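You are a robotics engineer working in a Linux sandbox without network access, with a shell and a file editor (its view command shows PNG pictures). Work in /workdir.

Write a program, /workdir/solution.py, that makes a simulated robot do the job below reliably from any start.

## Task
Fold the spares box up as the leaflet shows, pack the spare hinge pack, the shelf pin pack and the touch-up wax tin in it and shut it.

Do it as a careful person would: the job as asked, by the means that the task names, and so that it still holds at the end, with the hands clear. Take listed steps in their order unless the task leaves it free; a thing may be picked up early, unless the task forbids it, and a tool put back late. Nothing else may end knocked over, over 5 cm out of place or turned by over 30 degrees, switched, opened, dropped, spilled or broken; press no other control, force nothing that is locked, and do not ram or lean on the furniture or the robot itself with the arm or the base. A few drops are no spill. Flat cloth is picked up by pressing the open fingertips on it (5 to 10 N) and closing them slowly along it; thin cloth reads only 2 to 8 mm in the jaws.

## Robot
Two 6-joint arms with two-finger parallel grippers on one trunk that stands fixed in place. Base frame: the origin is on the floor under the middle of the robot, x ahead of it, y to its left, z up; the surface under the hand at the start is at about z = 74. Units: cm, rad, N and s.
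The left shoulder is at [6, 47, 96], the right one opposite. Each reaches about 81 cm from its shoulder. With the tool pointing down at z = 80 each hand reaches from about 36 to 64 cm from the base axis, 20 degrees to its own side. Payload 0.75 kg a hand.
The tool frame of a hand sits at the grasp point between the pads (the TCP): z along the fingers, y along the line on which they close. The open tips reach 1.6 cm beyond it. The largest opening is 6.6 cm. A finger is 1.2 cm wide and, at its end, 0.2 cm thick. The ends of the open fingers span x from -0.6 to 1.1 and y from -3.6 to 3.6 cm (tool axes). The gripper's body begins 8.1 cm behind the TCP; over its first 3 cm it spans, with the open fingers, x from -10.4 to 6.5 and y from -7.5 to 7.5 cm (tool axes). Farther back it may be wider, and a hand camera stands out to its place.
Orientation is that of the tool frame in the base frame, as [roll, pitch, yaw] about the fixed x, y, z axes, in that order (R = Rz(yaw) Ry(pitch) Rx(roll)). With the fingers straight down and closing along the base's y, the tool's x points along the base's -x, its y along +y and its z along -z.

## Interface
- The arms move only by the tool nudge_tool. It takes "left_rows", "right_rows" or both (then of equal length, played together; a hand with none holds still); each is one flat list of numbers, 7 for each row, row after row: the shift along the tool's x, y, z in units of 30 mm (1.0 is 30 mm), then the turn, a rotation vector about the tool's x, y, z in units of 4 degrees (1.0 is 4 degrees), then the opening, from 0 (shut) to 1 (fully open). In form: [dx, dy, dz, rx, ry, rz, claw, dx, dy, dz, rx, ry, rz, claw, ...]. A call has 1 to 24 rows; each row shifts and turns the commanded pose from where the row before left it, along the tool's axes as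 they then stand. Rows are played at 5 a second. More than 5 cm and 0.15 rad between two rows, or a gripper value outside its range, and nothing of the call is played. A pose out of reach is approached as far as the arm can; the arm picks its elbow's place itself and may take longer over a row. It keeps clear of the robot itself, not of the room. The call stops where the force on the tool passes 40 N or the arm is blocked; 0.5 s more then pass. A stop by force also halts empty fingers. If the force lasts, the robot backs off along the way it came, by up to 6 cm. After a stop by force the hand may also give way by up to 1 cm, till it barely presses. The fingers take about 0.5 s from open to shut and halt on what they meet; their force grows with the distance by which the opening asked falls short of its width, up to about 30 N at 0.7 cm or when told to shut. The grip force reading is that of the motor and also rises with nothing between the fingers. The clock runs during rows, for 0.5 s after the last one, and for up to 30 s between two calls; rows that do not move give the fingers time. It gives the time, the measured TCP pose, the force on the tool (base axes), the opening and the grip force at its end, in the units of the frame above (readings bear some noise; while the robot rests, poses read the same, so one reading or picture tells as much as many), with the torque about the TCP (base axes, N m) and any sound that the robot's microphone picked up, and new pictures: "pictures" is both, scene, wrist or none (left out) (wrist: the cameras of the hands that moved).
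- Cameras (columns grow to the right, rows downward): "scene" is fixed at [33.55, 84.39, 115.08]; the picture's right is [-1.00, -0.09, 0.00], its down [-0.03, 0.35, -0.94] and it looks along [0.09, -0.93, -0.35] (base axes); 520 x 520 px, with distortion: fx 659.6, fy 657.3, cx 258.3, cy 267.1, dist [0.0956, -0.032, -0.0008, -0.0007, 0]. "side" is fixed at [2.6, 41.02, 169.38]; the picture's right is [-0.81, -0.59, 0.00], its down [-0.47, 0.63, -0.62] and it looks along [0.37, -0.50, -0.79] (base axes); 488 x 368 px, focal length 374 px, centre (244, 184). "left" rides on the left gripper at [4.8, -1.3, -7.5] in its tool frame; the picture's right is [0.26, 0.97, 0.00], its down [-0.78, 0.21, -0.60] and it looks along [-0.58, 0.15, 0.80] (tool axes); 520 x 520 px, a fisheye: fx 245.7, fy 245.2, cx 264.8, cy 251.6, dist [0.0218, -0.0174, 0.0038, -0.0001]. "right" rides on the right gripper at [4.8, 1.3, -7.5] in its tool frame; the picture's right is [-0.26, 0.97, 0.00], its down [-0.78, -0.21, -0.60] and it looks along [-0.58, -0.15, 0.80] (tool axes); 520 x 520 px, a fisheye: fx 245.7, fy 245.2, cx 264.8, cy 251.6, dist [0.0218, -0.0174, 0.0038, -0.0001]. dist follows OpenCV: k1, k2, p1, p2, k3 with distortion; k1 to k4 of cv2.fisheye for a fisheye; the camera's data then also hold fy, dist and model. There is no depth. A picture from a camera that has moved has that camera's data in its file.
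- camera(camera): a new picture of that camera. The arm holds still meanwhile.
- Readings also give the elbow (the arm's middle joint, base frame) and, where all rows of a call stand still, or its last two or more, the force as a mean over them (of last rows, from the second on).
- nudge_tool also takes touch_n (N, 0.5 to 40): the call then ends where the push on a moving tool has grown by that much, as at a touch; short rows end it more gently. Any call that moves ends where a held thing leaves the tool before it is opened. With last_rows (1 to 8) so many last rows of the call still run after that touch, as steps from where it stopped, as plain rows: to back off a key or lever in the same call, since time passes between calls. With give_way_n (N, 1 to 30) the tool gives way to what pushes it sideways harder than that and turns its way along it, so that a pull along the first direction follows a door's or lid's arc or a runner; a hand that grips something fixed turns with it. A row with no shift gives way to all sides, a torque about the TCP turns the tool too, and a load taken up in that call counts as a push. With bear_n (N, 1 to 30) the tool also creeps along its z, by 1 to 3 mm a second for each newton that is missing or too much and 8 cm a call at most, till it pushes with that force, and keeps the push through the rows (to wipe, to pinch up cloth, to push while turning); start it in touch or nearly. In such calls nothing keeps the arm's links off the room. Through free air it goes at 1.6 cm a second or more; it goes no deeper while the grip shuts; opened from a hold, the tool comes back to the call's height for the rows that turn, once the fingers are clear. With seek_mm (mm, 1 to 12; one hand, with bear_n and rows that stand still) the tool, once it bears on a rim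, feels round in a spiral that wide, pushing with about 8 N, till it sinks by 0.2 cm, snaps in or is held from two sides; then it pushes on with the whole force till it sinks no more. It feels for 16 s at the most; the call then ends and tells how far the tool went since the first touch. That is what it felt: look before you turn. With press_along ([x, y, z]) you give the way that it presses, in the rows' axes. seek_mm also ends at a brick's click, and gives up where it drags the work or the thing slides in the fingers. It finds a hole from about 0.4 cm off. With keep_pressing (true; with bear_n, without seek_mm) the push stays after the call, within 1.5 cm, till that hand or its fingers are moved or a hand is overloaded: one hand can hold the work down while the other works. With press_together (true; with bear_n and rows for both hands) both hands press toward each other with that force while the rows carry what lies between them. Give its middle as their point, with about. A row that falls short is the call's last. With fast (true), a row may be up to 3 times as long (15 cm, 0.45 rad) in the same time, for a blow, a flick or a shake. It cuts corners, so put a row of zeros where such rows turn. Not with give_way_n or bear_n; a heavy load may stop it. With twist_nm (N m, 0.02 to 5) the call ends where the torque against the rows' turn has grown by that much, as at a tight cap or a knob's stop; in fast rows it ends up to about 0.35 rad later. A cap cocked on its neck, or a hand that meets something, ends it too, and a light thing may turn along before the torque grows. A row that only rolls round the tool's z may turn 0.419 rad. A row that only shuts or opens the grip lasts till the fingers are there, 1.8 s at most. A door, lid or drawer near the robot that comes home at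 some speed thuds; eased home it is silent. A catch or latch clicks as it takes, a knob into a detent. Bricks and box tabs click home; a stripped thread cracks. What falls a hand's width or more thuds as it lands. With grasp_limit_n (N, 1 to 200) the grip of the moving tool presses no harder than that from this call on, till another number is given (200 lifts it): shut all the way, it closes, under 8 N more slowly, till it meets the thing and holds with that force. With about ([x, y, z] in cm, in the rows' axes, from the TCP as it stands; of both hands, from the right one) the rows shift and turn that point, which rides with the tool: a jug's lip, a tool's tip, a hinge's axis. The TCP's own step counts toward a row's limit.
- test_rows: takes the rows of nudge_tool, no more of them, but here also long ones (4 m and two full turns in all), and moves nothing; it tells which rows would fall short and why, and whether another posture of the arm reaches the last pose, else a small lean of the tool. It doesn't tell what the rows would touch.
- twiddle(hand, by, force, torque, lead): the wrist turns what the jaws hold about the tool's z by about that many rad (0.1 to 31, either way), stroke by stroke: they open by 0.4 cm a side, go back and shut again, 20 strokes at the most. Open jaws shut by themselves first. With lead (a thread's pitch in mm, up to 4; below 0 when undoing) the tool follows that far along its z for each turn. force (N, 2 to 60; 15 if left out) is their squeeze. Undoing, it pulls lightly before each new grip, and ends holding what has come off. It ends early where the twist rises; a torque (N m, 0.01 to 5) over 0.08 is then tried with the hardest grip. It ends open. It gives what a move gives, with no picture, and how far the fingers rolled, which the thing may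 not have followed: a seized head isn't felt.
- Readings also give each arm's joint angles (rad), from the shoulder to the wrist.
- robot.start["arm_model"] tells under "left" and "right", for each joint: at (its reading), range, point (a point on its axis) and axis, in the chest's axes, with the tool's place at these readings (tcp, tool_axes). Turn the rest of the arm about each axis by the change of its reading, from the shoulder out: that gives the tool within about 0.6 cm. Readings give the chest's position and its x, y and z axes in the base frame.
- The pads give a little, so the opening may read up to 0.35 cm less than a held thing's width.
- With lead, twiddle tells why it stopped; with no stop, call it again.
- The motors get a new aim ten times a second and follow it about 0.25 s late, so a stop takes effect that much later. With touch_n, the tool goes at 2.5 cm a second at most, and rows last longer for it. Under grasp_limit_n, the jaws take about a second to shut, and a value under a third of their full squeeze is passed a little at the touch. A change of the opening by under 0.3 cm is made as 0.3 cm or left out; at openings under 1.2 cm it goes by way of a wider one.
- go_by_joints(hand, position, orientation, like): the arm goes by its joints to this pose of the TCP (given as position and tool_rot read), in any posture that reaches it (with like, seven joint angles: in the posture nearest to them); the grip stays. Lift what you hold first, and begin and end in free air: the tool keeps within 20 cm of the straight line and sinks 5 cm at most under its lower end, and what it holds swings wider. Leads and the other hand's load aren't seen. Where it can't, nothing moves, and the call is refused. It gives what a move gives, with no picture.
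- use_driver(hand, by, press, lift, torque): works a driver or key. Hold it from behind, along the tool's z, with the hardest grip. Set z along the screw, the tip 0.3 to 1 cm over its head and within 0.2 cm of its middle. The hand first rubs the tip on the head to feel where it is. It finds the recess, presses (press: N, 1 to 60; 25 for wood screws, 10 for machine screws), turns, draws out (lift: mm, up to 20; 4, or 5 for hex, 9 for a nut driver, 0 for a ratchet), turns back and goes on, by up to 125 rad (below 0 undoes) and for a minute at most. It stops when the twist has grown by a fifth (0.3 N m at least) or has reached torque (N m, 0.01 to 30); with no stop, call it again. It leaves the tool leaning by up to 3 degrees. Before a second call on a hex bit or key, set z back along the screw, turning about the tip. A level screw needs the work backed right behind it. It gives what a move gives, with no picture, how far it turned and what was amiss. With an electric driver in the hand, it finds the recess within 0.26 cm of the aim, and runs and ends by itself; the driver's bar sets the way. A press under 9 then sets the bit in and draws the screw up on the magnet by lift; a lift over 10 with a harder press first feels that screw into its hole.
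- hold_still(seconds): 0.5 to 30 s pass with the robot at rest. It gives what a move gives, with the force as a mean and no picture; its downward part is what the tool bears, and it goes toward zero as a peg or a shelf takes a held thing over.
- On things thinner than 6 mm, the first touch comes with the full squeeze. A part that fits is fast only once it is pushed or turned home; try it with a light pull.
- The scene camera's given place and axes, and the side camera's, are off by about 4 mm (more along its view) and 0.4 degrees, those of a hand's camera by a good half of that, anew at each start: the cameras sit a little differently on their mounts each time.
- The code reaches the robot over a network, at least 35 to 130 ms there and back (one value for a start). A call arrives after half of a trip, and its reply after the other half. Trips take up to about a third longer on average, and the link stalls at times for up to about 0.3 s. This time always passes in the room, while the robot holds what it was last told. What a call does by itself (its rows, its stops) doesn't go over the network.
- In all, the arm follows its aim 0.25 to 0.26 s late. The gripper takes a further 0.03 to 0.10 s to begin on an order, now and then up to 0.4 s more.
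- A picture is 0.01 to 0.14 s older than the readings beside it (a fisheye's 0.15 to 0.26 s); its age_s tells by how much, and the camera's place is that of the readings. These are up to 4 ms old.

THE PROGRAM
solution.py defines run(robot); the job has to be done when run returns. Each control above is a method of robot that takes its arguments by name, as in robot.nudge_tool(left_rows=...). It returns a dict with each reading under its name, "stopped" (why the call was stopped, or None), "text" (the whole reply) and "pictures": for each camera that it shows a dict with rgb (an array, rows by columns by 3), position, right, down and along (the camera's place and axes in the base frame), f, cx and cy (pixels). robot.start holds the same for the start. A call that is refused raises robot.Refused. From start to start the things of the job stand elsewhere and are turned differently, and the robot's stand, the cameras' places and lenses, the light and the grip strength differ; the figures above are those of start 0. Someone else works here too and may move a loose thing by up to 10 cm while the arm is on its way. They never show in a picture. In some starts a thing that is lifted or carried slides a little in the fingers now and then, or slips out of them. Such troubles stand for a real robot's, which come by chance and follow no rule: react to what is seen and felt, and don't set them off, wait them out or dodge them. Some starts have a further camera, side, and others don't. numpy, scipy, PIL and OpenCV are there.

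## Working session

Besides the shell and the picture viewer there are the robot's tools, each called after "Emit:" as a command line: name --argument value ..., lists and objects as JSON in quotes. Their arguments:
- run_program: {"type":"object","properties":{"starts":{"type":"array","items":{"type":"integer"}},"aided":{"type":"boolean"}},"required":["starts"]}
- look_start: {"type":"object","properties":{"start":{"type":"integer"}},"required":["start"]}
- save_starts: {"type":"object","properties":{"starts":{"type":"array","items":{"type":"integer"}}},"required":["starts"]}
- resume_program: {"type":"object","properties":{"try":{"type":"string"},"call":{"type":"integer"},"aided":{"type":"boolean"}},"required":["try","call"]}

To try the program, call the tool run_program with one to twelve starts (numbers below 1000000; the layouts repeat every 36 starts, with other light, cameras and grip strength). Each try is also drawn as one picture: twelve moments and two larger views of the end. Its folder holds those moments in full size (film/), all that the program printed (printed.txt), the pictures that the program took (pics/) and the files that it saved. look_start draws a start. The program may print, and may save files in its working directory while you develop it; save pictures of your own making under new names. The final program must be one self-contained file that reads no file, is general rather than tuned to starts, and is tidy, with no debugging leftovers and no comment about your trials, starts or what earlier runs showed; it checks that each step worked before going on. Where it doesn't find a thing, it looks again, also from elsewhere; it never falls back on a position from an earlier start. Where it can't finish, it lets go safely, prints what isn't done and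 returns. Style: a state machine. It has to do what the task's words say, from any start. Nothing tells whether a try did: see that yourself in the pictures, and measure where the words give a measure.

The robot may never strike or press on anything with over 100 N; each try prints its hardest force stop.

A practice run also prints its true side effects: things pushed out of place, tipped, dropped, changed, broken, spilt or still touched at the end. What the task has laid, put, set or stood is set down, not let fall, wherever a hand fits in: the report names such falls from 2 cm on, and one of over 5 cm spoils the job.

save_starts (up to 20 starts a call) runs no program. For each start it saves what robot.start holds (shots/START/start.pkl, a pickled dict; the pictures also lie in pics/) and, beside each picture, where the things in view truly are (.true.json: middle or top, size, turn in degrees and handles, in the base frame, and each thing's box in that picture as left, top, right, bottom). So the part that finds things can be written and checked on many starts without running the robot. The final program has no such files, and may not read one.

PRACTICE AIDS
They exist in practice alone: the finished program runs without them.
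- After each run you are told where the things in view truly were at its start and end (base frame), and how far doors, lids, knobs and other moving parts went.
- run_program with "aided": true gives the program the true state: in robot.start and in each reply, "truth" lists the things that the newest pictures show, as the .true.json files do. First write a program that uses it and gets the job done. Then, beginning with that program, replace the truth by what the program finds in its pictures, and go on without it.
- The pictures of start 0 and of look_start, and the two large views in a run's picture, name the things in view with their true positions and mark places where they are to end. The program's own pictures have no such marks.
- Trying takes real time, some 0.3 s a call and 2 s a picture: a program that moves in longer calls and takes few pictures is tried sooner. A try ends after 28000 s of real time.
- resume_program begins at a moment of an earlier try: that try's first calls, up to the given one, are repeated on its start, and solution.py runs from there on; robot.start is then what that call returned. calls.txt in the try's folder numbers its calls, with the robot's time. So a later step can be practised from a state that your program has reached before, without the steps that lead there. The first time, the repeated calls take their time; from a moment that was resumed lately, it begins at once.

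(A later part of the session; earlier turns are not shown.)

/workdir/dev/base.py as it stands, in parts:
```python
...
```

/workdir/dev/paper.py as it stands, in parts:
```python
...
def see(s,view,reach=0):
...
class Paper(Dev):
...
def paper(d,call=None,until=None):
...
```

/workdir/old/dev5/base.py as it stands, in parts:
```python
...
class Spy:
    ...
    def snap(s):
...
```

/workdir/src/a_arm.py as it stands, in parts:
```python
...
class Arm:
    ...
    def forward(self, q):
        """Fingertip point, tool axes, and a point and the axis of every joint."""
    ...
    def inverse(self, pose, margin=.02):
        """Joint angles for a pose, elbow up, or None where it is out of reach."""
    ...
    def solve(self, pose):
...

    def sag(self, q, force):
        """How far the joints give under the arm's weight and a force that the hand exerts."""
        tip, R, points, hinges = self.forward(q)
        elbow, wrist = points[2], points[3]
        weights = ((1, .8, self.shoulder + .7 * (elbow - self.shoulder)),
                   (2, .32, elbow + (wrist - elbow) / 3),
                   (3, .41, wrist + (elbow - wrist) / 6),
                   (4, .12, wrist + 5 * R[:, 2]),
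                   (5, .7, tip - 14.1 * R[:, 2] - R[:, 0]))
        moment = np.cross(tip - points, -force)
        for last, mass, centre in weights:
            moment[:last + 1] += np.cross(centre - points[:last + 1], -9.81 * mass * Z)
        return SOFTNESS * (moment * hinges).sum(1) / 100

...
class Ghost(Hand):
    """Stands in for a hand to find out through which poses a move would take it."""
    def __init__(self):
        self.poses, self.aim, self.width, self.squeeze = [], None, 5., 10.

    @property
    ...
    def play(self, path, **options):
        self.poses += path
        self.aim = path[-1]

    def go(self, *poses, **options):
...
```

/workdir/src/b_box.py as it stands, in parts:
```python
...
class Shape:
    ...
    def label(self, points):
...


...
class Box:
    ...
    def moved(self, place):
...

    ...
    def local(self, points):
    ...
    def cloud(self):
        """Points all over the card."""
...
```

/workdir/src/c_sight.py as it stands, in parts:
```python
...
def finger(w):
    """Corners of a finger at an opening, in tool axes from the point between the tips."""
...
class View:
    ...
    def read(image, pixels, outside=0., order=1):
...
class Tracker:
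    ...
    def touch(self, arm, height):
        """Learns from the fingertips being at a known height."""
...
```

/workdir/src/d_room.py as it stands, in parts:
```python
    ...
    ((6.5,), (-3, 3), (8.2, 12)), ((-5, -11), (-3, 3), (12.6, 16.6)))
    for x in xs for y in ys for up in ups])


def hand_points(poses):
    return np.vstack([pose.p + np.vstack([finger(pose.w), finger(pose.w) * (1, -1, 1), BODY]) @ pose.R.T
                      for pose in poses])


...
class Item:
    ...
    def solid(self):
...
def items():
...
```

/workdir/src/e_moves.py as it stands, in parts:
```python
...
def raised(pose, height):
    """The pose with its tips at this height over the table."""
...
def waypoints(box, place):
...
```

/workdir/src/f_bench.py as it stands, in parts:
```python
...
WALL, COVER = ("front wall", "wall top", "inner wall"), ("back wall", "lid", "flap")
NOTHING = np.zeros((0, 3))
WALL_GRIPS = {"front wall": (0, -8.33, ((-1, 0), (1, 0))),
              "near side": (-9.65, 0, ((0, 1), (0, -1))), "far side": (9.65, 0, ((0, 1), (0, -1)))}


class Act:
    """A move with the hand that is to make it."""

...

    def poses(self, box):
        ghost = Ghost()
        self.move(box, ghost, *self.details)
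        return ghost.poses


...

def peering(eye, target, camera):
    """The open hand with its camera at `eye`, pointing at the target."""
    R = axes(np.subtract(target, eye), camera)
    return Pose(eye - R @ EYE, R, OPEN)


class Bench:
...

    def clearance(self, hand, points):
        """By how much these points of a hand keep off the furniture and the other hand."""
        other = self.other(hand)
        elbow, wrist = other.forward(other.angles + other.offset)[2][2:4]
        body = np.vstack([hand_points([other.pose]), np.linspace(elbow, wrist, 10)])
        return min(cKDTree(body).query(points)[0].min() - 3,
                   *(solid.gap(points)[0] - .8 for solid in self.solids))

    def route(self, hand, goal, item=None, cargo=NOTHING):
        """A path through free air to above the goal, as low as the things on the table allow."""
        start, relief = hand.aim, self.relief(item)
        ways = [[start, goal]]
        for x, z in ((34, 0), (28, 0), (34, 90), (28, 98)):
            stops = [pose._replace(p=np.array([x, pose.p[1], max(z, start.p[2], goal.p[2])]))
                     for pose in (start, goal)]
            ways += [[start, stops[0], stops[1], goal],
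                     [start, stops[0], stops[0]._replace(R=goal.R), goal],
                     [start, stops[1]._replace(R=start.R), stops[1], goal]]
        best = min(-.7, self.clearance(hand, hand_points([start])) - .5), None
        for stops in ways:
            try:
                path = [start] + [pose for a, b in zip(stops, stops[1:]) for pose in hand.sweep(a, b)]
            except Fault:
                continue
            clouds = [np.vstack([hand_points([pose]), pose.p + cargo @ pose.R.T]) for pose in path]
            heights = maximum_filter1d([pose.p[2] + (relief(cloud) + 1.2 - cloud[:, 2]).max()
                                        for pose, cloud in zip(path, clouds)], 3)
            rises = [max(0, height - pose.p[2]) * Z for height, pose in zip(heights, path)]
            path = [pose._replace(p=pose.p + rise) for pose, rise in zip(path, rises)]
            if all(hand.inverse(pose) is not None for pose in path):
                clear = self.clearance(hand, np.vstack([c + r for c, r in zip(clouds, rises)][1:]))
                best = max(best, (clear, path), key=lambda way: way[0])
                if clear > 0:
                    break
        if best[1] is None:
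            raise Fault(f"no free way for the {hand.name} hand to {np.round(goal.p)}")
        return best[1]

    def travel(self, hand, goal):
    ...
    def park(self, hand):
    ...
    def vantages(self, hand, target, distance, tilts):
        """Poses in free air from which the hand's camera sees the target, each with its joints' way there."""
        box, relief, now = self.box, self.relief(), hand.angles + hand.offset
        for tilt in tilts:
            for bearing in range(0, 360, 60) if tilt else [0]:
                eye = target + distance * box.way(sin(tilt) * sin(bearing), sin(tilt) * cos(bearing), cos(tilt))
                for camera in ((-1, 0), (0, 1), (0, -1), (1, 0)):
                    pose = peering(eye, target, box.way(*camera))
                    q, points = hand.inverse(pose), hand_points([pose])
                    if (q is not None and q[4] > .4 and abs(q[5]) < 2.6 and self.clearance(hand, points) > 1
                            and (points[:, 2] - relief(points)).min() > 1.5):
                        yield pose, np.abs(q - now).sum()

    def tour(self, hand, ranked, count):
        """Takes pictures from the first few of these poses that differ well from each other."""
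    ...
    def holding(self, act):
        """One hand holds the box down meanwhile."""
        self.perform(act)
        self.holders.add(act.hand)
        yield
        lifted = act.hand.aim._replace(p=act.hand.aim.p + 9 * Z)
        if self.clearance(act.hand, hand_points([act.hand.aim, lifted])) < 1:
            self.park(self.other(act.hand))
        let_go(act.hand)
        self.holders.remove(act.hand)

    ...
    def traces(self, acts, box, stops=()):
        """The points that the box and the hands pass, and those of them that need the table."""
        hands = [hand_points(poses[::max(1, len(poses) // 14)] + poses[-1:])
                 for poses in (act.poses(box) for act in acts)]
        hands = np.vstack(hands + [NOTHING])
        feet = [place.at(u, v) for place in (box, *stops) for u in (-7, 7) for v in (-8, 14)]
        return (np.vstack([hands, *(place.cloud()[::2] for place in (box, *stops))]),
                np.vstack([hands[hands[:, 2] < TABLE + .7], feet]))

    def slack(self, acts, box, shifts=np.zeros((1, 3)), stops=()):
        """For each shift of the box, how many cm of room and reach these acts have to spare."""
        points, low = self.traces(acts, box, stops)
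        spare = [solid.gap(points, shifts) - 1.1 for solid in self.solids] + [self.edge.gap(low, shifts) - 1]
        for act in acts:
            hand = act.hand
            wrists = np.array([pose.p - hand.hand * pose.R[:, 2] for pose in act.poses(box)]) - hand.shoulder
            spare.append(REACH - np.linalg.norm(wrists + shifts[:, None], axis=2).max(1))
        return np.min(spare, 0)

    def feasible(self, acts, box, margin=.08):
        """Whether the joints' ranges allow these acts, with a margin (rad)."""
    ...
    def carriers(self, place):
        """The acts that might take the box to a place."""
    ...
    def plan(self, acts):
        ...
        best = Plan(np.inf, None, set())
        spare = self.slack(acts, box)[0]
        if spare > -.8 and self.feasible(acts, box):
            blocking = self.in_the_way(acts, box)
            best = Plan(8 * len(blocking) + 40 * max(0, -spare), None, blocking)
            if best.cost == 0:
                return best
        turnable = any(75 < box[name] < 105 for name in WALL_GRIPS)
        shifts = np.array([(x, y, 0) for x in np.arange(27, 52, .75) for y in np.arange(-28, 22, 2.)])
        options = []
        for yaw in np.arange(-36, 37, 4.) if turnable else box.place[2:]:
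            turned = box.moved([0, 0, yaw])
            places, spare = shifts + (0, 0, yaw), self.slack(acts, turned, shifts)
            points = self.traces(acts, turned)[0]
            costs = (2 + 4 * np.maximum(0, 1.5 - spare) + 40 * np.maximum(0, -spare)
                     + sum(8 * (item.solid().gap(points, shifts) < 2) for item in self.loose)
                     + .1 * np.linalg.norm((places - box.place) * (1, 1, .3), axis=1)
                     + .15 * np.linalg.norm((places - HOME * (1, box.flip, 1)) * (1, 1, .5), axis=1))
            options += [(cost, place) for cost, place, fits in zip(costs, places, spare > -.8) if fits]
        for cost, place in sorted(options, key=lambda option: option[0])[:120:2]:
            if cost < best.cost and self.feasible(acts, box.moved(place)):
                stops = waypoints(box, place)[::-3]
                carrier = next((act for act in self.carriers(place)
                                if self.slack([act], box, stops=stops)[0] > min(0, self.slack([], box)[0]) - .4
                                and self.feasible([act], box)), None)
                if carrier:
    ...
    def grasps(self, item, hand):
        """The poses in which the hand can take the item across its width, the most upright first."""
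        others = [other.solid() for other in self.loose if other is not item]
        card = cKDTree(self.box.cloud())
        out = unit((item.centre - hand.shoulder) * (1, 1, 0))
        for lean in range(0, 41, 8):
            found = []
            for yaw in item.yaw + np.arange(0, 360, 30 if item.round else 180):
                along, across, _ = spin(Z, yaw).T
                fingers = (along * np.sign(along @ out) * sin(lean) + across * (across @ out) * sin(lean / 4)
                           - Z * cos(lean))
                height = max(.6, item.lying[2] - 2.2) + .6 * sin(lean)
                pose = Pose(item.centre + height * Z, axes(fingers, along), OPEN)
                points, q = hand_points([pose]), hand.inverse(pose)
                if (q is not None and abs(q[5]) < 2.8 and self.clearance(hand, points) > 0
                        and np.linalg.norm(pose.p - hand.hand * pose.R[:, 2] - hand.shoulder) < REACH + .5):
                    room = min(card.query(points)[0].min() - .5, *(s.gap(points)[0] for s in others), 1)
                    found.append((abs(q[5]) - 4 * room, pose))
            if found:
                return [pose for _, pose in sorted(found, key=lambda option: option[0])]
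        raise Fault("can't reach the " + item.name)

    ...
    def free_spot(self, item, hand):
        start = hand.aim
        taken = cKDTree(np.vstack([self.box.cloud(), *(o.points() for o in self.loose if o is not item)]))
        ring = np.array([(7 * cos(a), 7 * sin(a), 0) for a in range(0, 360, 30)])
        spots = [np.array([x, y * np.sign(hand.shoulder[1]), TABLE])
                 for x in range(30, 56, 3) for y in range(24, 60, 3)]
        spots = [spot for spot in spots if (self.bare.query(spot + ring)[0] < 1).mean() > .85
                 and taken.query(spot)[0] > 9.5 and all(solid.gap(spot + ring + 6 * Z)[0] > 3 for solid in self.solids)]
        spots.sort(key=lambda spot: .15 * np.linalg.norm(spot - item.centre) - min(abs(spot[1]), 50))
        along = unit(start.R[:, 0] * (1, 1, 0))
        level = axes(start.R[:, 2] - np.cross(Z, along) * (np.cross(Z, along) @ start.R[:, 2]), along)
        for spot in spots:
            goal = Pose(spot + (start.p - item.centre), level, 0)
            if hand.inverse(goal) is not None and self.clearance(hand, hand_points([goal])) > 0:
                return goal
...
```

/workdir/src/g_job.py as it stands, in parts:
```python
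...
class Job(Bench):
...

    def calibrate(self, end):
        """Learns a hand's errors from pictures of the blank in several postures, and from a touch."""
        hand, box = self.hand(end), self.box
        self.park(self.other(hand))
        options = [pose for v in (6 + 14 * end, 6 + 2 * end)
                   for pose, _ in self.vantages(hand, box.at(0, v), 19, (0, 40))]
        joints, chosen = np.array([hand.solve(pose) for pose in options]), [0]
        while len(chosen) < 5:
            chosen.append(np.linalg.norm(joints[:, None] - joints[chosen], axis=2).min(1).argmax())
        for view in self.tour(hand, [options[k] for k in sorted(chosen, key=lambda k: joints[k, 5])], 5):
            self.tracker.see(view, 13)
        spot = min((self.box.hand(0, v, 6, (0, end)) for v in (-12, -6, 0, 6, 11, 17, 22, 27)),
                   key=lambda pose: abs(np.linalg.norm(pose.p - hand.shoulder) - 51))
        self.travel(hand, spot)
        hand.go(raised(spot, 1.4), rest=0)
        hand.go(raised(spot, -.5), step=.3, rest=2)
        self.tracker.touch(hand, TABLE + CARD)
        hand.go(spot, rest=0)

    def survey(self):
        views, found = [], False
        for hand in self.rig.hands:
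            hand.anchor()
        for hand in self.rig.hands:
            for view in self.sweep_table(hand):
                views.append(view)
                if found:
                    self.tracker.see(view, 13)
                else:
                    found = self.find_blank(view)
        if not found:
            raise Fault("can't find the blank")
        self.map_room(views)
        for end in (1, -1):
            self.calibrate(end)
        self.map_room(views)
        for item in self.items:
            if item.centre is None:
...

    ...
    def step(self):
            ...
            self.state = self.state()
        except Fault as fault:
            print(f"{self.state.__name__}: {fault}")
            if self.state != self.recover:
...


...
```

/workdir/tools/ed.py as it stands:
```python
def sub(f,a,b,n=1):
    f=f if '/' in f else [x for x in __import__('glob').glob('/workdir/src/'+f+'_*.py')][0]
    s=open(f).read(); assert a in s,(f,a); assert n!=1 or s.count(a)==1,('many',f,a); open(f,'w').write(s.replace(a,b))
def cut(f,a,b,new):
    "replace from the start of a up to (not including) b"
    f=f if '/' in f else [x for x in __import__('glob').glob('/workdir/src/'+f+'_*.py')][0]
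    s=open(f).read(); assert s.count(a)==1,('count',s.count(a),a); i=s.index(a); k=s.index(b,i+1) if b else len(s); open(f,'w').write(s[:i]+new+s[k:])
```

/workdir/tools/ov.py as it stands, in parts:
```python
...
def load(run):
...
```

```bash
cd /workdir; PYTHONPATH=tools python3 - <<'E'
from ed import *
sub('a','''    def sag(self, q, force):''','''    def reckoned(self, pose):
        """Where the robot takes the hand to be at a pose; it always allows for open jaws."""
        q = self.inverse(pose)
        if q is None:
            return pose._replace(w=OPEN)
        tip, R = self.forward(q - self.offset)[:2]
        return Pose(tip - self.stand, R, OPEN)

    def sag(self, q, force):''')
sub('a','''        self.poses, self.aim, self.width, self.squeeze = [], None, 5., 10.
''','''        self.poses, self.pushes = [], []    # the latter lie as far beyond as it takes to exert the load
        self.aim, self.load, self.width, self.squeeze = None, np.zeros(3), 5., 10.
''')
sub('a','''        self.poses += path
''','''        self.poses += path
        self.pushes += [pose._replace(p=pose.p + self.load / 8) for pose in path]
''')
sub('f','''    def poses(self, box):
        ghost = Ghost()
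        self.move(box, ghost, *self.details)
        return ghost.poses
''','''    def rehearse(self, box):
        ghost = Ghost()
        self.move(box, ghost, *self.details)
        return ghost

    def poses(self, box):
        return self.rehearse(box).poses
''')
sub('f','''def peering(eye''','''def sample(poses):
    return poses[::max(1, len(poses) // 14)] + poses[-1:]


def leeway(hand, poses, shifts=np.zeros((1, 3))):
    """How much nearer to its platform the robot would let the hand come at these poses."""
    return PLATFORM.gap(hand_points([hand.reckoned(pose) for pose in poses]), shifts) - 1.1


def peering(eye''')
cut('f','''    def clearance(self''','''    def route(''','''    def clearance(self, hand, poses, cargo=NOTHING):
        """By how much a hand at these poses keeps off the furniture and the other hand."""
        other, points = self.other(hand), hand_points(poses, cargo)
        elbow, wrist = other.forward(other.angles + other.offset)[2][2:4]
        body = np.vstack([hand_points([other.pose]), np.linspace(elbow, wrist, 10)])
        return min(cKDTree(body).query(points)[0].min() - 3, leeway(hand, poses)[0],
                   *(solid.gap(points)[0] - .8 for solid in self.solids))

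''')
sub('d','''def hand_points(poses):
    return np.vstack([pose.p + np.vstack([finger(pose.w), finger(pose.w) * (1, -1, 1), BODY]) @ pose.R.T
                      for pose in poses])
''','''NOTHING = np.zeros((0, 3))


def hand_points(poses, cargo=NOTHING):
    return np.vstack([pose.p + np.vstack([finger(pose.w), finger(pose.w) * (1, -1, 1), BODY, cargo]) @ pose.R.T
                      for pose in poses])
''')
sub('d','''for up in ups])


NOTHING''','''for up in ups])
NOTHING''')
sub('f','''NOTHING = np.zeros((0, 3))
''','')
sub('f','self.clearance(hand, hand_points([start]))','self.clearance(hand, [start])')
sub('f','''            clouds = [np.vstack([hand_points([pose]), pose.p + cargo @ pose.R.T]) for pose in path]
''','''            clouds = [hand_points([pose], cargo) for pose in path]
''')
sub('f','''            rises = [max(0, height - pose.p[2]) * Z for height, pose in zip(heights, path)]
            path = [pose._replace(p=pose.p + rise) for pose, rise in zip(path, rises)]
''','''            path = [raised(pose, max(height, pose.p[2]) - TABLE) for pose, height in zip(path, heights)]
''')
sub('f','self.clearance(hand, np.vstack([c + r for c, r in zip(clouds, rises)][1:]))','self.clearance(hand, path[1:], cargo)')
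sub('f','abs(q[5]) < 2.6 and self.clearance(hand, points) > 1','abs(q[5]) < 2.6 and self.clearance(hand, [pose]) > 1')
sub('f','self.clearance(act.hand, hand_points([act.hand.aim, lifted]))','self.clearance(act.hand, [act.hand.aim, lifted])')
sub('f','abs(q[5]) < 2.8 and self.clearance(hand, points) > 0','abs(q[5]) < 2.8 and self.clearance(hand, [pose]) > 0')
sub('f','self.clearance(hand, hand_points([goal]))','self.clearance(hand, [goal])')
sub('f','''        hands = [hand_points(poses[::max(1, len(poses) // 14)] + poses[-1:])
                 for poses in (act.poses(box) for act in acts)]
        hands = np.vstack(hands + [NOTHING])
''','''        hands = np.vstack([hand_points(sample(act.poses(box))) for act in acts] + [NOTHING])
''')
sub('f','''            hand = act.hand
            wrists = np.array([pose.p - hand.hand * pose.R[:, 2] for pose in act.poses(box)]) - hand.shoulder
            spare.append(REACH - np.linalg.norm(wrists + shifts[:, None], axis=2).max(1))
''','''            hand, ghost = act.hand, act.rehearse(box)
            wrists = np.array([pose.p - hand.hand * pose.R[:, 2] for pose in ghost.poses]) - hand.shoulder
            spare += [REACH - np.linalg.norm(wrists + shifts[:, None], axis=2).max(1),
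                      leeway(hand, sample(ghost.pushes), shifts) - .7]
''')
sub('f','''        shifts = np.array([(x, y, 0) for x in np.arange(27, 52, .75) for y in np.arange(-28, 22, 2.)])
''','''        home = HOME * (1, box.flip, 1)
        shifts = np.array([(x, y, 0) for x in np.arange(27, 52, .75) for y in np.arange(-28, 22, 2.)]) - home
''')
sub('f','''            turned = box.moved([0, 0, yaw])
            places, spare = shifts + (0, 0, yaw), self.slack(acts, turned, shifts)
''','''            turned = box.moved(home + (0, 0, yaw))
            places, spare = turned.place + shifts, self.slack(acts, turned, shifts)
''')
sub('f','(places - HOME * (1, box.flip, 1))','(places - home)')
cut('g','''    def calibrate(self''','''    def survey(''','''    def calibrate(self, end):
        """Learns a hand's errors from pictures of the blank in several postures, and from a touch."""
        hand, box, options = self.hand(end), self.box, []
        self.park(self.other(hand))
        for distance in (19, 28, 37):
            if len(options) < 12:
                options += [pose for v in (6 + 14 * end, 6 + 2 * end)
                            for pose, _ in self.vantages(hand, box.at(0, v), distance, (0, 40))]
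        joints, chosen = np.array([hand.solve(pose) for pose in options]), [0]
        while len(chosen) < 5:
            chosen.append(np.linalg.norm(joints[:, None] - joints[chosen], axis=2).min(1).argmax())
        for view in self.tour(hand, [options[k] for k in sorted(chosen, key=lambda k: joints[k, 5])], 5):
            self.tracker.see(view, 13)
        above, height = self.touch_spot(hand, (0, end))
        self.travel(hand, above)
        hand.go(raised(above, height + 1.1), rest=0)
        hand.go(raised(above, height - .8), step=.3, rest=2)
        self.tracker.touch(hand, TABLE + height)
        hand.go(above, rest=0)

    def touch_spot(self, hand, camera):
        """A pose over flat card or bare table near the hand's place of work, and the height under it."""
        box, usual = self.box, np.array([38, 10.5 * np.sign(hand.shoulder[1]), TABLE])
        ring = np.array([(r * cos(a), r * sin(a), 0) for r in (1, 2.5) for a in range(0, 360, 45)])
        options = []
        for spot in usual + np.array([(x, y, 0) for x in range(-10, 9, 2) for y in range(-16, 17, 2)]):
            card = SHAPE.label(box.local(spot + ring)) >= 0
            pose = box.hand(*box.local(spot)[:2], 6, camera)
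            if ((card.all() or not card.any()) and self.edge.gap(spot + ring)[0] > 1
                    and all(item.solid().gap(spot + ring)[0] > 5 for item in self.loose)
                    and np.linalg.norm((spot - hand.shoulder)[:2]) < 54
                    and self.clearance(hand, [pose, raised(pose, 0)]) > 1):
                options.append((np.linalg.norm(spot - usual) - 8 * card[0], pose, CARD * card[0]))
        return min(options, key=lambda option: option[0])[1:]

''')
sub('g','''        except Fault as fault:
            print(f"{self''','''        except (Fault, ValueError) as fault:
            print(f"{self''')
E
grep -n "clearance" src/*.py | wc -l; cat dev/paper.py; grep -n "FAULT\|drag\|slide\|==" runs/073_start34/trace.txt | head -30
```

```text
8
"paper run from a snapshot: perfect tracking, the box does what is expected. python3 dev/paper.py RUNDIR [call] [until]"
import sys;sys.path[:0]=['/workdir/dev']
from drv import *
import drv,base
drv.trace=print
class Fake:
    Refused=RuntimeError;n=0;T={};fresh=set();time=0;rows=0
    def hold_still(s,seconds): s.time+=seconds;s.n+=1
    def __init__(s): s.log=[{}]
def play(s,paths,rest=1,carrying=False,**o):
    n=max(map(len,paths.values()))+rest;s.robot.n+=(n+23)//24;s.robot.time+=n*.2+.7*((n+23)//24)
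    for arm,path in paths.items():
        full=glide(arm.aim,path,3,6.7)
        for p in full:
            q=arm.solve(p)
            pts=hand_points([p])
            for k,sol in enumerate(JOB.solids):
                g=sol.gap(pts)[0]
                if g<0: JOB.warn(f'hits solid {k} {g:.1f}')
            if pts[:,2].min()<TABLE-.7: JOB.warn('under table %.1f'%pts[:,2].min())
            if JOB.other(arm) not in paths:
                d=cKDTree(hand_points([JOB.other(arm).pose])).query(pts)[0].min()
                if d<1.5: JOB.warn(f'hands {d:.1f}')
        arm.angles=q-arm.offset;arm.aim=path[-1];arm.width=path[-1].w if path[-1].w>0 else min(arm.width,JOB.held)
        if 'grasp_limit_n' in o and o['grasp_limit_n']==10: arm.width=5.6;arm.squeeze=8
Rig.play=play;Rig.take=lambda s,r:None
def see(s,view,reach=0):
    s.quality=1;s.forget(ANGLES,1);s.forget(PLACE,.1);return True
Tracker.see=see
class Paper(Dev):
    held=0.;warned=None
    def warn(s,m):
        k=(s.doing,m.split()[:-1])
        if k!=s.warned: print('   !!',s.doing,m)
        s.warned=k
    def picture(s,hand):
        s.npics+=1;hand.play([hand.aim],rest=2);s.rig.robot.n+=1;v=s.views[hand].imagined(hand.aim);return v
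    def look(s,hand,*names,**k): Job.look(s,hand,*names,**k)
    def perform(s,act):
        s.doing=act.move.__name__;t=time.time()
        if VERB or act.move in(slide,drag):s.say(act.move.__name__,act.hand.name[0],*[np.round(d,1) if not isinstance(d,str) else d for d in act.details[:3]])
        Job.perform(s,act);s.doing='after '+s.doing
        if act.move is lock_wall:s.rig.clicks+=2
    def sight(s,item,view): item.error=.1;return True
    def pick(s,item,hand): s.held=item.lying[1];s.doing='pick';Job.pick(s,item,hand);s.held=0
    def carry(s,item,hand,goal): s.held=item.lying[1];s.doing='carry';Job.carry(s,item,hand,goal);s.held=0
    def snapshot(s):pass
VERB='-v' in sys.argv;args=[a for a in sys.argv[1:] if a!='-v']
def paper(d,call=None,until=None):
    global JOB
    f=sorted(glob.glob(f'/workdir/runs/{d}*/snap_{int(call):04d}_*.pkl' if call else f'/workdir/runs/{d}*/snap_*.pkl'))[0]
    j=JOB=Paper.__new__(Paper);j.__dict__.update(pickle.load(open(f,'rb')));j.rig.robot=Fake();j.state=getattr(j,j.state);j.doing='';t0=time.time()
    print(f[14:],np.round(j.box.place,1))
    try:
        while j.state and j.state.__name__!=until:
            name=j.state.__name__;t=time.time();j.state=j.state()
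            if VERB:print('==',name,'done #%d t=%.0f cpu %.1f'%(j.rig.robot.n,j.rig.robot.time,time.time()-t))
    except Fault as e: print('   FAULT in',name,e,[f'{x.name}:{x.lineno}' for x in traceback.extract_tb(e.__traceback__)[1:]])
    print('   end #%d t=%.0f pics %d cpu %.0f'%(j.rig.robot.n,j.rig.robot.time,j.npics,time.time()-t0),np.round(j.box.place,1));return j
if __name__=='__main__': paper(*args)
1:== survey #0 t=0 
2:== sides #72 t=141  @39.2,7.7,25 e0.1,-0.2,0
9:#100 drag l [38.2 -8.  25. ]
11:#115 FAULT no room to work ['sides:151', 'prise_up:113', 'arrange:319']
12:== recover #115 t=222  @40.0,-5.3,28 e0.2,-0.1,-0
14:== sides #120 t=229  @39.9,-5.4,28 e0.1,-0.2,0
15:#120 drag r [ 30.8 -14.   28. ]
17:#137 drag r [ 30.  -12.   27.7]
19:#149 drag r [ 29.2 -10.   27.3]
21:#161 drag r [ 29.2 -14.   27.2]
23:#173 drag r [ 36.8 -12.   21.8]
25:#185 FAULT no room to work ['sides:151', 'prise_up:113', 'arrange:319']
26:== recover #185 t=333  @36.0,-11.6,22 e0.1,-0.1,0
28:== sides #191 t=346  @36.0,-11.7,22 e0.1,-0.2,0
29:#191 drag r [ 39.  -10.   22.1]
38:#264 slide r [36. -8.  0.]
47:== crease_inner_wall #338 t=666 ns=90/89 nfe=-22/-22 nbe=-23/-22 fs=88/88 ffe=-30/-15 fbe=-30/-15 @34.8,-8.3,-3 e0.2,-0.1,0
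50:== ears #355 t=701 top=0/3 in=18/20 ns=90/89 nfe=-22/-22 nbe=-23/-22 fs=88/88 ffe=-16/-15 fbe=-30/-15 @34.9,-7.6,-3 e0.2,-0.2,0
56:#392 FAULT a hand fell short ['ears:174', '__enter__:141', 'holding:222', 'perform:44', 'perform:214', 'clamp:32', 'bear:258', 'play:244', 'play:356']
57:== recover #392 t=784 top=0/3 in=17/20? ns=89/90 nfe=-23/-22 nbe=-23/-13 fs=89/88 ffe=86/86 fbe=-30/-13 @35.3,-8.0,-2 e-0.0,0.0,-0
59:== ears #399 t=795 top=0/3 in=22/20? ns=90/90 nfe=-23/-22 nbe=-18/-18 fs=89/88 ffe=88/86 fbe=-13/-13 @35.4,-8.1,-2 e0.1,-0.1,0
72:== front_wall #495 t=1027 top=0/3 in=23/20 ns=90/90 nfe=88/86 nbe=85/86 fs=89/88 ffe=88/86 fbe=88/88 @35.8,-8.1,-2 e-0.0,-0.3,0
82:== back_wall #573 t=1190 fw=91/90 top=80/80 in=100/99 ns=89/89 nfe=90/90 nbe=86/86 fs=89/89 ffe=90/90 fbe=89/88 @36.1,-7.8,-1 e0.2,-0.1,1
87:#606 FAULT stopped in row 1 (right hand): the force on the tool passed its limit at 40 N (the readings are from after the stop); the commanded pose is now the me ['back_wall:225', 'perform:44', 'perform:214', 'raise_back_wall:244', 'take_flap:238', 'grip:253', 'play:244', 'play:356']
88:== recover #606 t=1250 fw=90/90 top=80/80 in=100/99 flap=22/48 ns=89/89 nfe=90/90 nbe=86/85 fs=89/89 ffe=90/90 fbe=89/88 @36.3,-9.2,-2 e0.2,-0.2,0
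91:== back_wall #620 t=1281 fw=91/90? top=80/80 in=100/99 flap=29/30 ns=89/89 nfe=90/90? nbe=85/85 fs=89/89 ffe=90/90? fbe=88/88 @36.4,-9.2,-2 e0.2,-0.2,0
95:== lid_flaps #649 t=1358 fw=91/90 top=80/80 in=100/99 bw=3/4? flap=18/19 ns=89/89 nfe=90/90 nbe=85/86 fs=89/89 ffe=90/90 fbe=88/88 @36.6,-8.8,-2 e0.3,-0.1,0
103:#714 slide r [38.2 -6.  -4. ]
115:== pack #815 t=1704 fw=90/90? top=78/81 in=100/98 bw=0/6 flap=67/66 ns=89/89 nW=91/93 nfe=90/90? nbe=85/85 fs=89/89 fW=95/95 ffe=90/90? fbe=88/88 @38.8,-7.4,-6 e0.3,0.1,-0
123:#849 FAULT missed the shelf pin pack ['pack:262', '__enter__:141', 'in_hand:439', 'pick:415']
```

```bash
cd /workdir; sed -n 2,46p runs/073_start34/trace.txt | cut -c1-150; (for r in 073_start34 073_start1 073_start14 073_start22; do python3 dev/paper.py $r; done > v/p1.txt 2>&1 &  for r in 073_start31 073_start3 073_start8 072_start10; do python3 dev/paper.py $r; done > v/p2.txt 2>&1; wait); cat v/p1.txt v/p2.txt
```

```text
== sides #72 t=141  @39.2,7.7,25 e0.1,-0.2,0
#72 aside spare hinge pack
#75   sight hinge 0.04 [ 0.45 -0.02] 1 
#78   sight hinge 0.06 [ 0.41 -0.09] 0 
#85 aside shelf pin pack
#88   sight pin 0.06 [ 0.37 -0.04] 1 
#91   sight pin 0.05 [ 0.36 -0.07] 0 
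#100 drag l [38.2 -8.  25. ]
#115   look l 1p q0.92  @40.0,-5.3,28 e0.2,-0.1,-0
#115 FAULT no room to work ['sides:151', 'prise_up:113', 'arrange:319']
== recover #115 t=222  @40.0,-5.3,28 e0.2,-0.1,-0
#120   look l 1p q0.84  @39.9,-5.4,28 e0.1,-0.2,0
== sides #120 t=229  @39.9,-5.4,28 e0.1,-0.2,0
#120 drag r [ 30.8 -14.   28. ]
#137   look r 2p q0.86  @33.3,-11.8,28 e0.2,-0.2,1
#137 drag r [ 30.  -12.   27.7]
#149   look r 1p q0.79  @31.2,-12.0,27 e0.1,-0.1,0
#149 drag r [ 29.2 -10.   27.3]
#161   look r 1p q0.80  @30.2,-10.1,27 e0.1,-0.1,0
#161 drag r [ 29.2 -14.   27.2]
#173   look r 1p q0.83  @29.2,-13.2,22 e0.2,-0.2,-0
#173 drag r [ 36.8 -12.   21.8]
#185   look r 1p q0.91  @36.0,-11.6,22 e0.1,-0.1,0
#185 FAULT no room to work ['sides:151', 'prise_up:113', 'arrange:319']
== recover #185 t=333  @36.0,-11.6,22 e0.1,-0.1,0
#191   look l 1p q0.88  @36.0,-11.7,22 e0.1,-0.2,0
== sides #191 t=346  @36.0,-11.7,22 e0.1,-0.2,0
#191 drag r [ 39.  -10.   22.1]
#204   look r 1p q0.90  @38.7,-9.7,22 e0.1,-0.1,0
#204 prise r near side
#220   look r 1p q0.87 ns=22/21 @39.5,-9.3,22 e0.2,-0.1,0
#220 prise r near side
#237   look r 1p q0.91 ns=39/38 @40.1,-8.7,23 e0.1,-0.1,0
#237 press l
#246 fold_over r
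#261   look r 1p q0.84 ns=90/90 @40.3,-8.8,23 e0.2,-0.2,0
#264 slide r [36. -8.  0.]
#278   look r 1p q0.84  @36.0,-7.9,0 e0.2,-0.1,0
#278 prise r far side
#292   look r 1p q0.90 fs=13/13 @35.9,-8.1,-0 e0.2,-0.1,-0
#292 prise r far side
#306   look r 1p q0.90 fs=31/32 @35.0,-8.0,-2 e0.2,-0.0,-0
#306 press l
#315 fold_over r
#336   look r 2p q0.78 fs=88/88 @34.8,-8.3,-3 e0.2,-0.1,0
073_start34/snap_0072_sides.pkl [39.2  7.7 25. ]
#0 aside shelf pin pack
#13 drag l [36.8 -6.  25. ] 1 12
#80 slide r [34.5 -6.   0. ] -9.6 0
#148 slide r [37.5 -4.   0. ] -9.6 0
#216 slide r [40.5 -4.   4. ] -9.6 0
#316 slide r [38.2 -4.   0. ] -9.6 0
   !! break_wall_top hands 0.6
#432 slide r [38.2 -6.   0. ] 0 -8.3
#496 slide r [39. -6. -4.] 0 -8.3
   !! fold_over hands 1.5
   end #719 t=1532 pics 119 cpu 35 [39. -6. -4.]
073_start1/snap_0079_sides.pkl [33.2  0.8 13.4]
#0 drag r [30.  -4.  13.4] -1 6
   FAULT in sides no room to work ['sides:183', 'prise_up:141', 'arrange:329']
   end #66 t=147 pics 27 cpu 10 [30.  -4.  13.4]
073_start14/snap_0077_sides.pkl [ 30.  -15.3 -12.1]
   FAULT in sides no room to work ['sides:183', 'prise_up:141', 'arrange:329']
   end #53 t=114 pics 25 cpu 11 [ 30.  -15.3 -12.1]
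073_start22/snap_0077_sides.pkl [32.4  0.7  7.3]
#0 drag r [29.2 -2.   7.3] -1 6
#67 aside shelf pin pack
#82 slide r [ 41.2 -10.    0. ] 9.6 0
#176 slide r [36. -6. -4.] -9.6 0
#217 slide r [40.5 -6.   4. ] -9.6 0
#260 slide r [38.2 -4.   4. ] -9.6 0
#299 slide r [40.5 -6.  -4. ] -9.6 0
   !! break_wall_top hands 0.6
#402 slide r [39. -6.  0.] 0 -8.3
   !! fold_over hands 1.5
   end #723 t=1534 pics 120 cpu 34 [39. -6.  0.]
073_start31/snap_0081_sides.pkl [ 39.7 -13.8  22.5]
#51 slide r [ 35.2 -10.    8. ] -9.6 0
#172 slide r [ 39.8 -10.   16. ] -9.6 0
#242 slide r [ 39.8 -14.   -4. ] -9.6 0
   !! break_wall_top hands 0.6
#345 slide r [ 34.5 -10.    8. ] 0 -8.3
#453 slide r [ 38.2 -12.   -4. ] 0 -8.3
   !! fold_over hands 1.5
#581 slide r [33. -8.  4.] 0 -8.3
   end #688 t=1459 pics 116 cpu 32 [33. -8.  4.]
073_start3/snap_0078_sides.pkl [50.8 -1.   5.1]
#0 aside shelf pin pack
#13 drag l [31.5 -2.   5.1] 1 6
#83 aside spare hinge pack
#99 slide r [42. -8.  4.] 9.6 0
#193 slide r [38.2 -4.   0. ] -9.6 0
#234 slide r [40.5 -4.   4. ] -9.6 0
#334 slide r [38.2 -4.   0. ] -9.6 0
   !! break_wall_top hands 0.6
#503 slide r [38.2 -6.  -4. ] 0 -8.3
   !! fold_over hands 1.5
   end #727 t=1547 pics 120 cpu 33 [38.2 -6.  -4. ]
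073_start8/snap_0083_sides.pkl [46.6  1.4 -6.1]
#0 drag l [30.8  2.  -6.1] 1 6
#69 aside shelf pin pack
#83 slide r [42. -6. -4.] 9.6 0
#176 slide r [38.2 -4.   0. ] -9.6 0
   !! break_wall_top hands 0.6
   !! fold_over hands 1.5
   end #674 t=1461 pics 113 cpu 26 [38.2 -4.   0. ]
072_start10/snap_0084_sides.pkl [ 44.4 -10.9  19.6]
#0 drag r [ 41.2 -10.   19.6] -1 6
#65 slide r [36. -8.  0.] -9.6 0
#188 slide r [41.2 -6.   4. ] -9.6 0
#231 slide r [38.2 -4.   0. ] -9.6 0
   !! break_wall_top hands 0.6
#405 slide r [38.2 -6.   0. ] 0 -8.3
#469 slide r [39. -6. -4.] 0 -8.3
   !! fold_over hands 1.5
#560 aside spare hinge pack
   end #709 t=1511 pics 119 cpu 40 [39. -6. -4.]
```

```bash
cd /workdir; cat > tools/room.py <<'E'
"python3 tools/room.py RUN [call]: paper run; on 'no room' print what limits"
import sys;sys.path[:0]=['/workdir/dev']
from paper import *
import paper as P
def parts(j,acts,box,stops=()):
    points,low=j.traces(acts,box,stops);o=dict(plat=j.solids[0].gap(points)[0]-1.1,leaf=j.solids[1].gap(points)[0]-1.1,edge=j.edge.gap(low)[0]-1)
    for a in acts:
        g=a.rehearse(box);w=np.array([p.p-a.hand.hand*p.R[:,2] for p in g.poses])-a.hand.shoulder
        o[a.move.__name__+' reach']=REACH-np.linalg.norm(w,axis=1).max();o[a.move.__name__+' lee']=leeway(a.hand,sample(g.pushes))[0]-.7
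    return {k:round(float(v),1) for k,v in o.items() if v<1}
def arrange(j,*acts):
    try: Job.arrange(j,*acts)
    except Fault:
        box=j.box;print('NO ROOM',[(a.move.__name__,a.details[:1]) for a in acts],np.round(box.place,1),parts(j,acts,box),'leaflet',np.round(j.solids[1].offsets,1),np.round(j.solids[1].normals[3],2))
        home=HOME*(1,box.flip,1);shifts=np.array([(x,y,0) for x in np.arange(27,52,.75) for y in np.arange(-28,22,2.)])-home
        for yaw in sorted({-24,-16,-8,0,8,16,24,round(box.place[2])}):
            t=box.moved(home+(0,0,yaw));s=j.slack(acts,t,shifts);pl=t.place+shifts[s.argmax()]
            print(yaw,'%.1f'%s.max(),(s>-.8).sum(),pl,parts(j,acts,box.moved(pl)),j.feasible(acts,box.moved(pl)))
            if s.max()>-.8:
                st=waypoints(box,pl)[::-3];print('     here %.1f'%j.slack([],box)[0],[(c.hand.name[0],round(j.slack([c],box,stops=st)[0],1),j.feasible([c],box)) for c in j.carriers(pl)])
        raise
Paper.arrange=arrange
P.paper(*P.args)
E
python3 tools/room.py 073_start14 & python3 tools/room.py 073_start1 > v/p1.txt; wait; cat v/p1.txt
```

```text
073_start14/snap_0077_sides.pkl [ 30.  -15.3 -12.1]
NO ROOM [('prise', ('near side',)), ('press', (1,)), ('fold_over', ('near side',))] [ 30.  -15.3 -12.1] {'plat': -3.6, 'edge': -1.1, 'prise lee': -4.1, 'fold_over lee': -4.2} leaflet [-25.3  12.2  30.8  72.3 101. ] [1.   0.03 0.  ]
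-24 -2.2 0 [ 37.5   8.  -24. ] {'plat': -1.9, 'leaf': -0.5, 'prise reach': -2.0, 'prise lee': -2.1, 'fold_over lee': -2.0} False
-16 -2.2 0 [ 37.5   2.  -16. ] {'plat': -1.9, 'leaf': -2.1, 'prise lee': -2.1, 'fold_over lee': -1.6} False
-12 -1.5 0 [ 39.   4. -12.] {'plat': -0.6, 'leaf': -1.4, 'prise reach': -1.5, 'prise lee': -1.4, 'fold_over lee': -0.3} False
-8 -1.5 0 [39.  2. -8.] {'plat': -0.5, 'leaf': -1.5, 'prise reach': -0.6, 'prise lee': -1.2, 'fold_over lee': 0.0} False
0 -0.6 3 [39. -4.  0.] {'plat': 0.2, 'leaf': -0.4, 'prise lee': -0.6, 'fold_over lee': 0.9} True
     here 1.7 [('r', np.float64(-2.2), False), ('r', np.float64(-2.2), False), ('l', np.float64(-14.0), False), ('l', np.float64(-14.0), False), ('r', np.float64(-1.0), True), ('r', np.float64(-7.4), False), ('l', np.float64(-19.7), False), ('l', np.float64(-8.4), False)]
8 -0.8 0 [ 38.25 -16.     8.  ] {'plat': -0.1, 'leaf': -0.4, 'prise lee': -0.9, 'press reach': 0.1, 'fold_over lee': 0.9} False
16 -1.1 0 [ 37.5 -18.   16. ] {'plat': -0.0, 'leaf': -1.1, 'prise lee': -0.8, 'press reach': -0.7} False
24 -1.1 0 [ 36. -18.  24.] {'plat': -0.3, 'leaf': -0.8, 'prise lee': -1.2, 'press reach': 0.2} False
   FAULT in sides no room to work ['sides:183', 'prise_up:141', 'arrange:12', 'arrange:329']
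   end #53 t=114 pics 25 cpu 20 [ 30.  -15.3 -12.1]
073_start1/snap_0079_sides.pkl [33.2  0.8 13.4]
#0 drag r [30.  -4.  13.4] -1 6
NO ROOM [('prise', ('near side',)), ('press', (1,)), ('fold_over', ('near side',))] [30.  -4.  13.4] {'plat': -3.6, 'prise lee': -4.2, 'fold_over lee': -4.3} leaflet [-24.6  17.7  25.3  71.5 101. ] [1.   0.03 0.  ]
-24 -3.1 0 [ 36.75  10.   -24.  ] {'plat': -1.9, 'leaf': -3.1, 'prise reach': -3.1, 'prise lee': -2.6, 'fold_over lee': -2.0} False
-16 -2.8 0 [ 36.75   4.   -16.  ] {'plat': -1.9, 'leaf': -2.4, 'prise reach': 0.5, 'prise lee': -2.8, 'fold_over lee': -1.9} False
-8 -2.2 0 [38.25  2.   -8.  ] {'plat': -1.2, 'leaf': -2.2, 'prise reach': -0.1, 'prise lee': -2.1, 'fold_over lee': -0.9} False
0 -1.6 0 [38.25  0.    0.  ] {'plat': -0.5, 'leaf': -1.4, 'prise reach': 0.3, 'prise lee': -1.6, 'fold_over lee': -0.1} False
8 -0.3 3 [ 39. -16.   8.] {'plat': 0.4, 'leaf': 0.1, 'prise lee': -0.3, 'press reach': -0.3} False
     here 2.8 [('r', np.float64(-1.2), True), ('r', np.float64(-1.2), True), ('l', np.float64(-16.4), False), ('l', np.float64(-16.4), False), ('r', np.float64(-2.0), True), ('r', np.float64(-2.7), False), ('l', np.float64(-22.9), False), ('l', np.float64(-9.8), False)]
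13 -0.6 2 [ 38.25 -16.    13.  ] {'plat': 0.4, 'leaf': -0.1, 'prise lee': -0.5, 'press reach': 0.5} True
     here 2.8 [('r', np.float64(-0.5), True), ('r', np.float64(-0.5), True), ('l', np.float64(-15.2), False), ('l', np.float64(-15.2), False), ('r', np.float64(-1.5), True), ('r', np.float64(-2.7), False), ('l', np.float64(-22.0), False), ('l', np.float64(-8.3), False)]
16 -0.5 1 [ 38.25 -16.    16.  ] {'plat': 0.5, 'leaf': -0.5, 'prise lee': -0.3, 'press reach': 0.7} True
     here 2.8 [('r', np.float64(-0.7), True), ('r', np.float64(-0.7), True), ('l', np.float64(-14.8), False), ('l', np.float64(-14.8), False), ('r', np.float64(-1.6), True), ('r', np.float64(-2.7), False), ('l', np.float64(-21.6), False), ('l', np.float64(-7.7), False)]
24 -0.7 2 [ 37.5 -18.   24. ] {'plat': 1.0, 'leaf': -0.7, 'prise lee': 0.2, 'press reach': -0.4} False
     here 2.8 [('r', np.float64(-1.2), True), ('r', np.float64(-1.2), True), ('l', np.float64(-14.7), False), ('l', np.float64(-14.7), False), ('r', np.float64(-1.2), True), ('r', np.float64(-2.7), False), ('l', np.float64(-21.8), False), ('l', np.float64(-7.3), False)]
   FAULT in sides no room to work ['sides:183', 'prise_up:141', 'arrange:12', 'arrange:329']
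   end #66 t=147 pics 27 cpu 18 [30.  -4.  13.4]
```

```bash
cd /workdir; cat > v/t3.py <<'E'
import sys;sys.path[:0]=['/workdir/dev']
from drv import *
for run in open('/workdir/v/R.txt').read().split():
    L=pickle.load(open('/workdir/runs/'+run+'/log.pkl','rb'));snap=pickle.load(open(sorted(glob.glob('/workdir/runs/'+run+'/snap_*'))[0],'rb'));S=snap['solids'][1]
    c=np.array([e['T']['box leaflet']['centre'] for e in L if 'box leaflet' in e['T']]);gaps=[]
    for k,e in enumerate(L):
        if 'pic' in e and k>70:
            p=e['pic'];gaps.append((round(float(S.gap(Box(p['mean'][PLACE],p['mean'][ANGLES],p['flip']).cloud())[0]),1),k))
    print(run,'foot %.1f'%(S.offsets[3]-20),'moved',np.round(np.abs(c-c[0]).max(0),1),'least gap',min(gaps))
E
python3 v/t3.py
```

```text
073_start22 foot 56.9 moved [0. 0. 0.] least gap (2.5, 246)
073_start1 foot 51.5 moved [0.1 0.  0. ] least gap (0.2, 244)
073_start14 foot 52.3 moved [0. 0. 0.] least gap (0.7, 172)
073_start3 foot 68.7 moved [0. 0. 0.] least gap (2.6, 72)
073_start31 foot 59.2 moved [0. 0. 0.] least gap (2.9, 156)
073_start34 foot 59.3 moved [0. 0. 0.] least gap (1.5, 74)
073_start8 foot 65.8 moved [0. 0. 0.] least gap (2.2, 71)
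072_start10 foot 63.2 moved [0. 0. 0.] least gap (6.7, 73)
072_start20 foot 69.5 moved [0. 0. 0.] least gap (8.4, 72)
072_start32 foot 59.7 moved [0. 0. 0.] least gap (3.1, 233)Traceback (most recent call last):
  File "/workdir/v/t3.py", line 9, in <module>
    print(run,'foot %.1f'%(S.offsets[3]-20),'moved',np.round(np.abs(c-c[0]).max(0),1),'least gap',min(gaps))
                                                                      ~^^^
IndexError: index 0 is out of bounds for axis 0 with size 0
```

```bash
cd /workdir; python3 - <<'E'
import json,glob,numpy as np
out=[]
for s in range(36):
    T={}
    for f in glob.glob(f'/workdir/shots/{s}/pics/*.true.json'):
        d=json.load(open(f));d=d if isinstance(d,list) else d.get('things',d.get('truth'))
        for t in d: T[t['name']]=t
    l=T.get('box leaflet');b=T['spares box']
    key='centre' if 'centre' in b else 'middle'
    out.append((round(l[key][0]-4.6,1) if l else 99,s,round(l[key][1]) if l else 0,round(l['yaw']+90) if l else 0,np.round(b[key][:2]).tolist(),round(b['yaw'])))
for o in sorted(out)[:14]: print(o)
E
```

```text
(56.1, 1, -2, 2, [33.0, 1.0], 14)
(99, 0, 0, 0, [44.0, -24.0], 4)
(99, 2, 0, 0, [32.0, -4.0], -6)
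(99, 3, 0, 0, [50.0, -1.0], 5)
(99, 4, 0, 0, [35.0, -13.0], 13)
(99, 5, 0, 0, [47.0, -6.0], 7)
(99, 6, 0, 0, [40.0, -3.0], 17)
(99, 7, 0, 0, [35.0, -14.0], -22)
(99, 8, 0, 0, [46.0, 2.0], -6)
(99, 9, 0, 0, [44.0, -9.0], 7)
(99, 10, 0, 0, [44.0, -11.0], 19)
(99, 11, 0, 0, [39.0, -21.0], 32)
(99, 12, 0, 0, [36.0, -12.0], 1)
(99, 13, 0, 0, [43.0, -9.0], 15)
```

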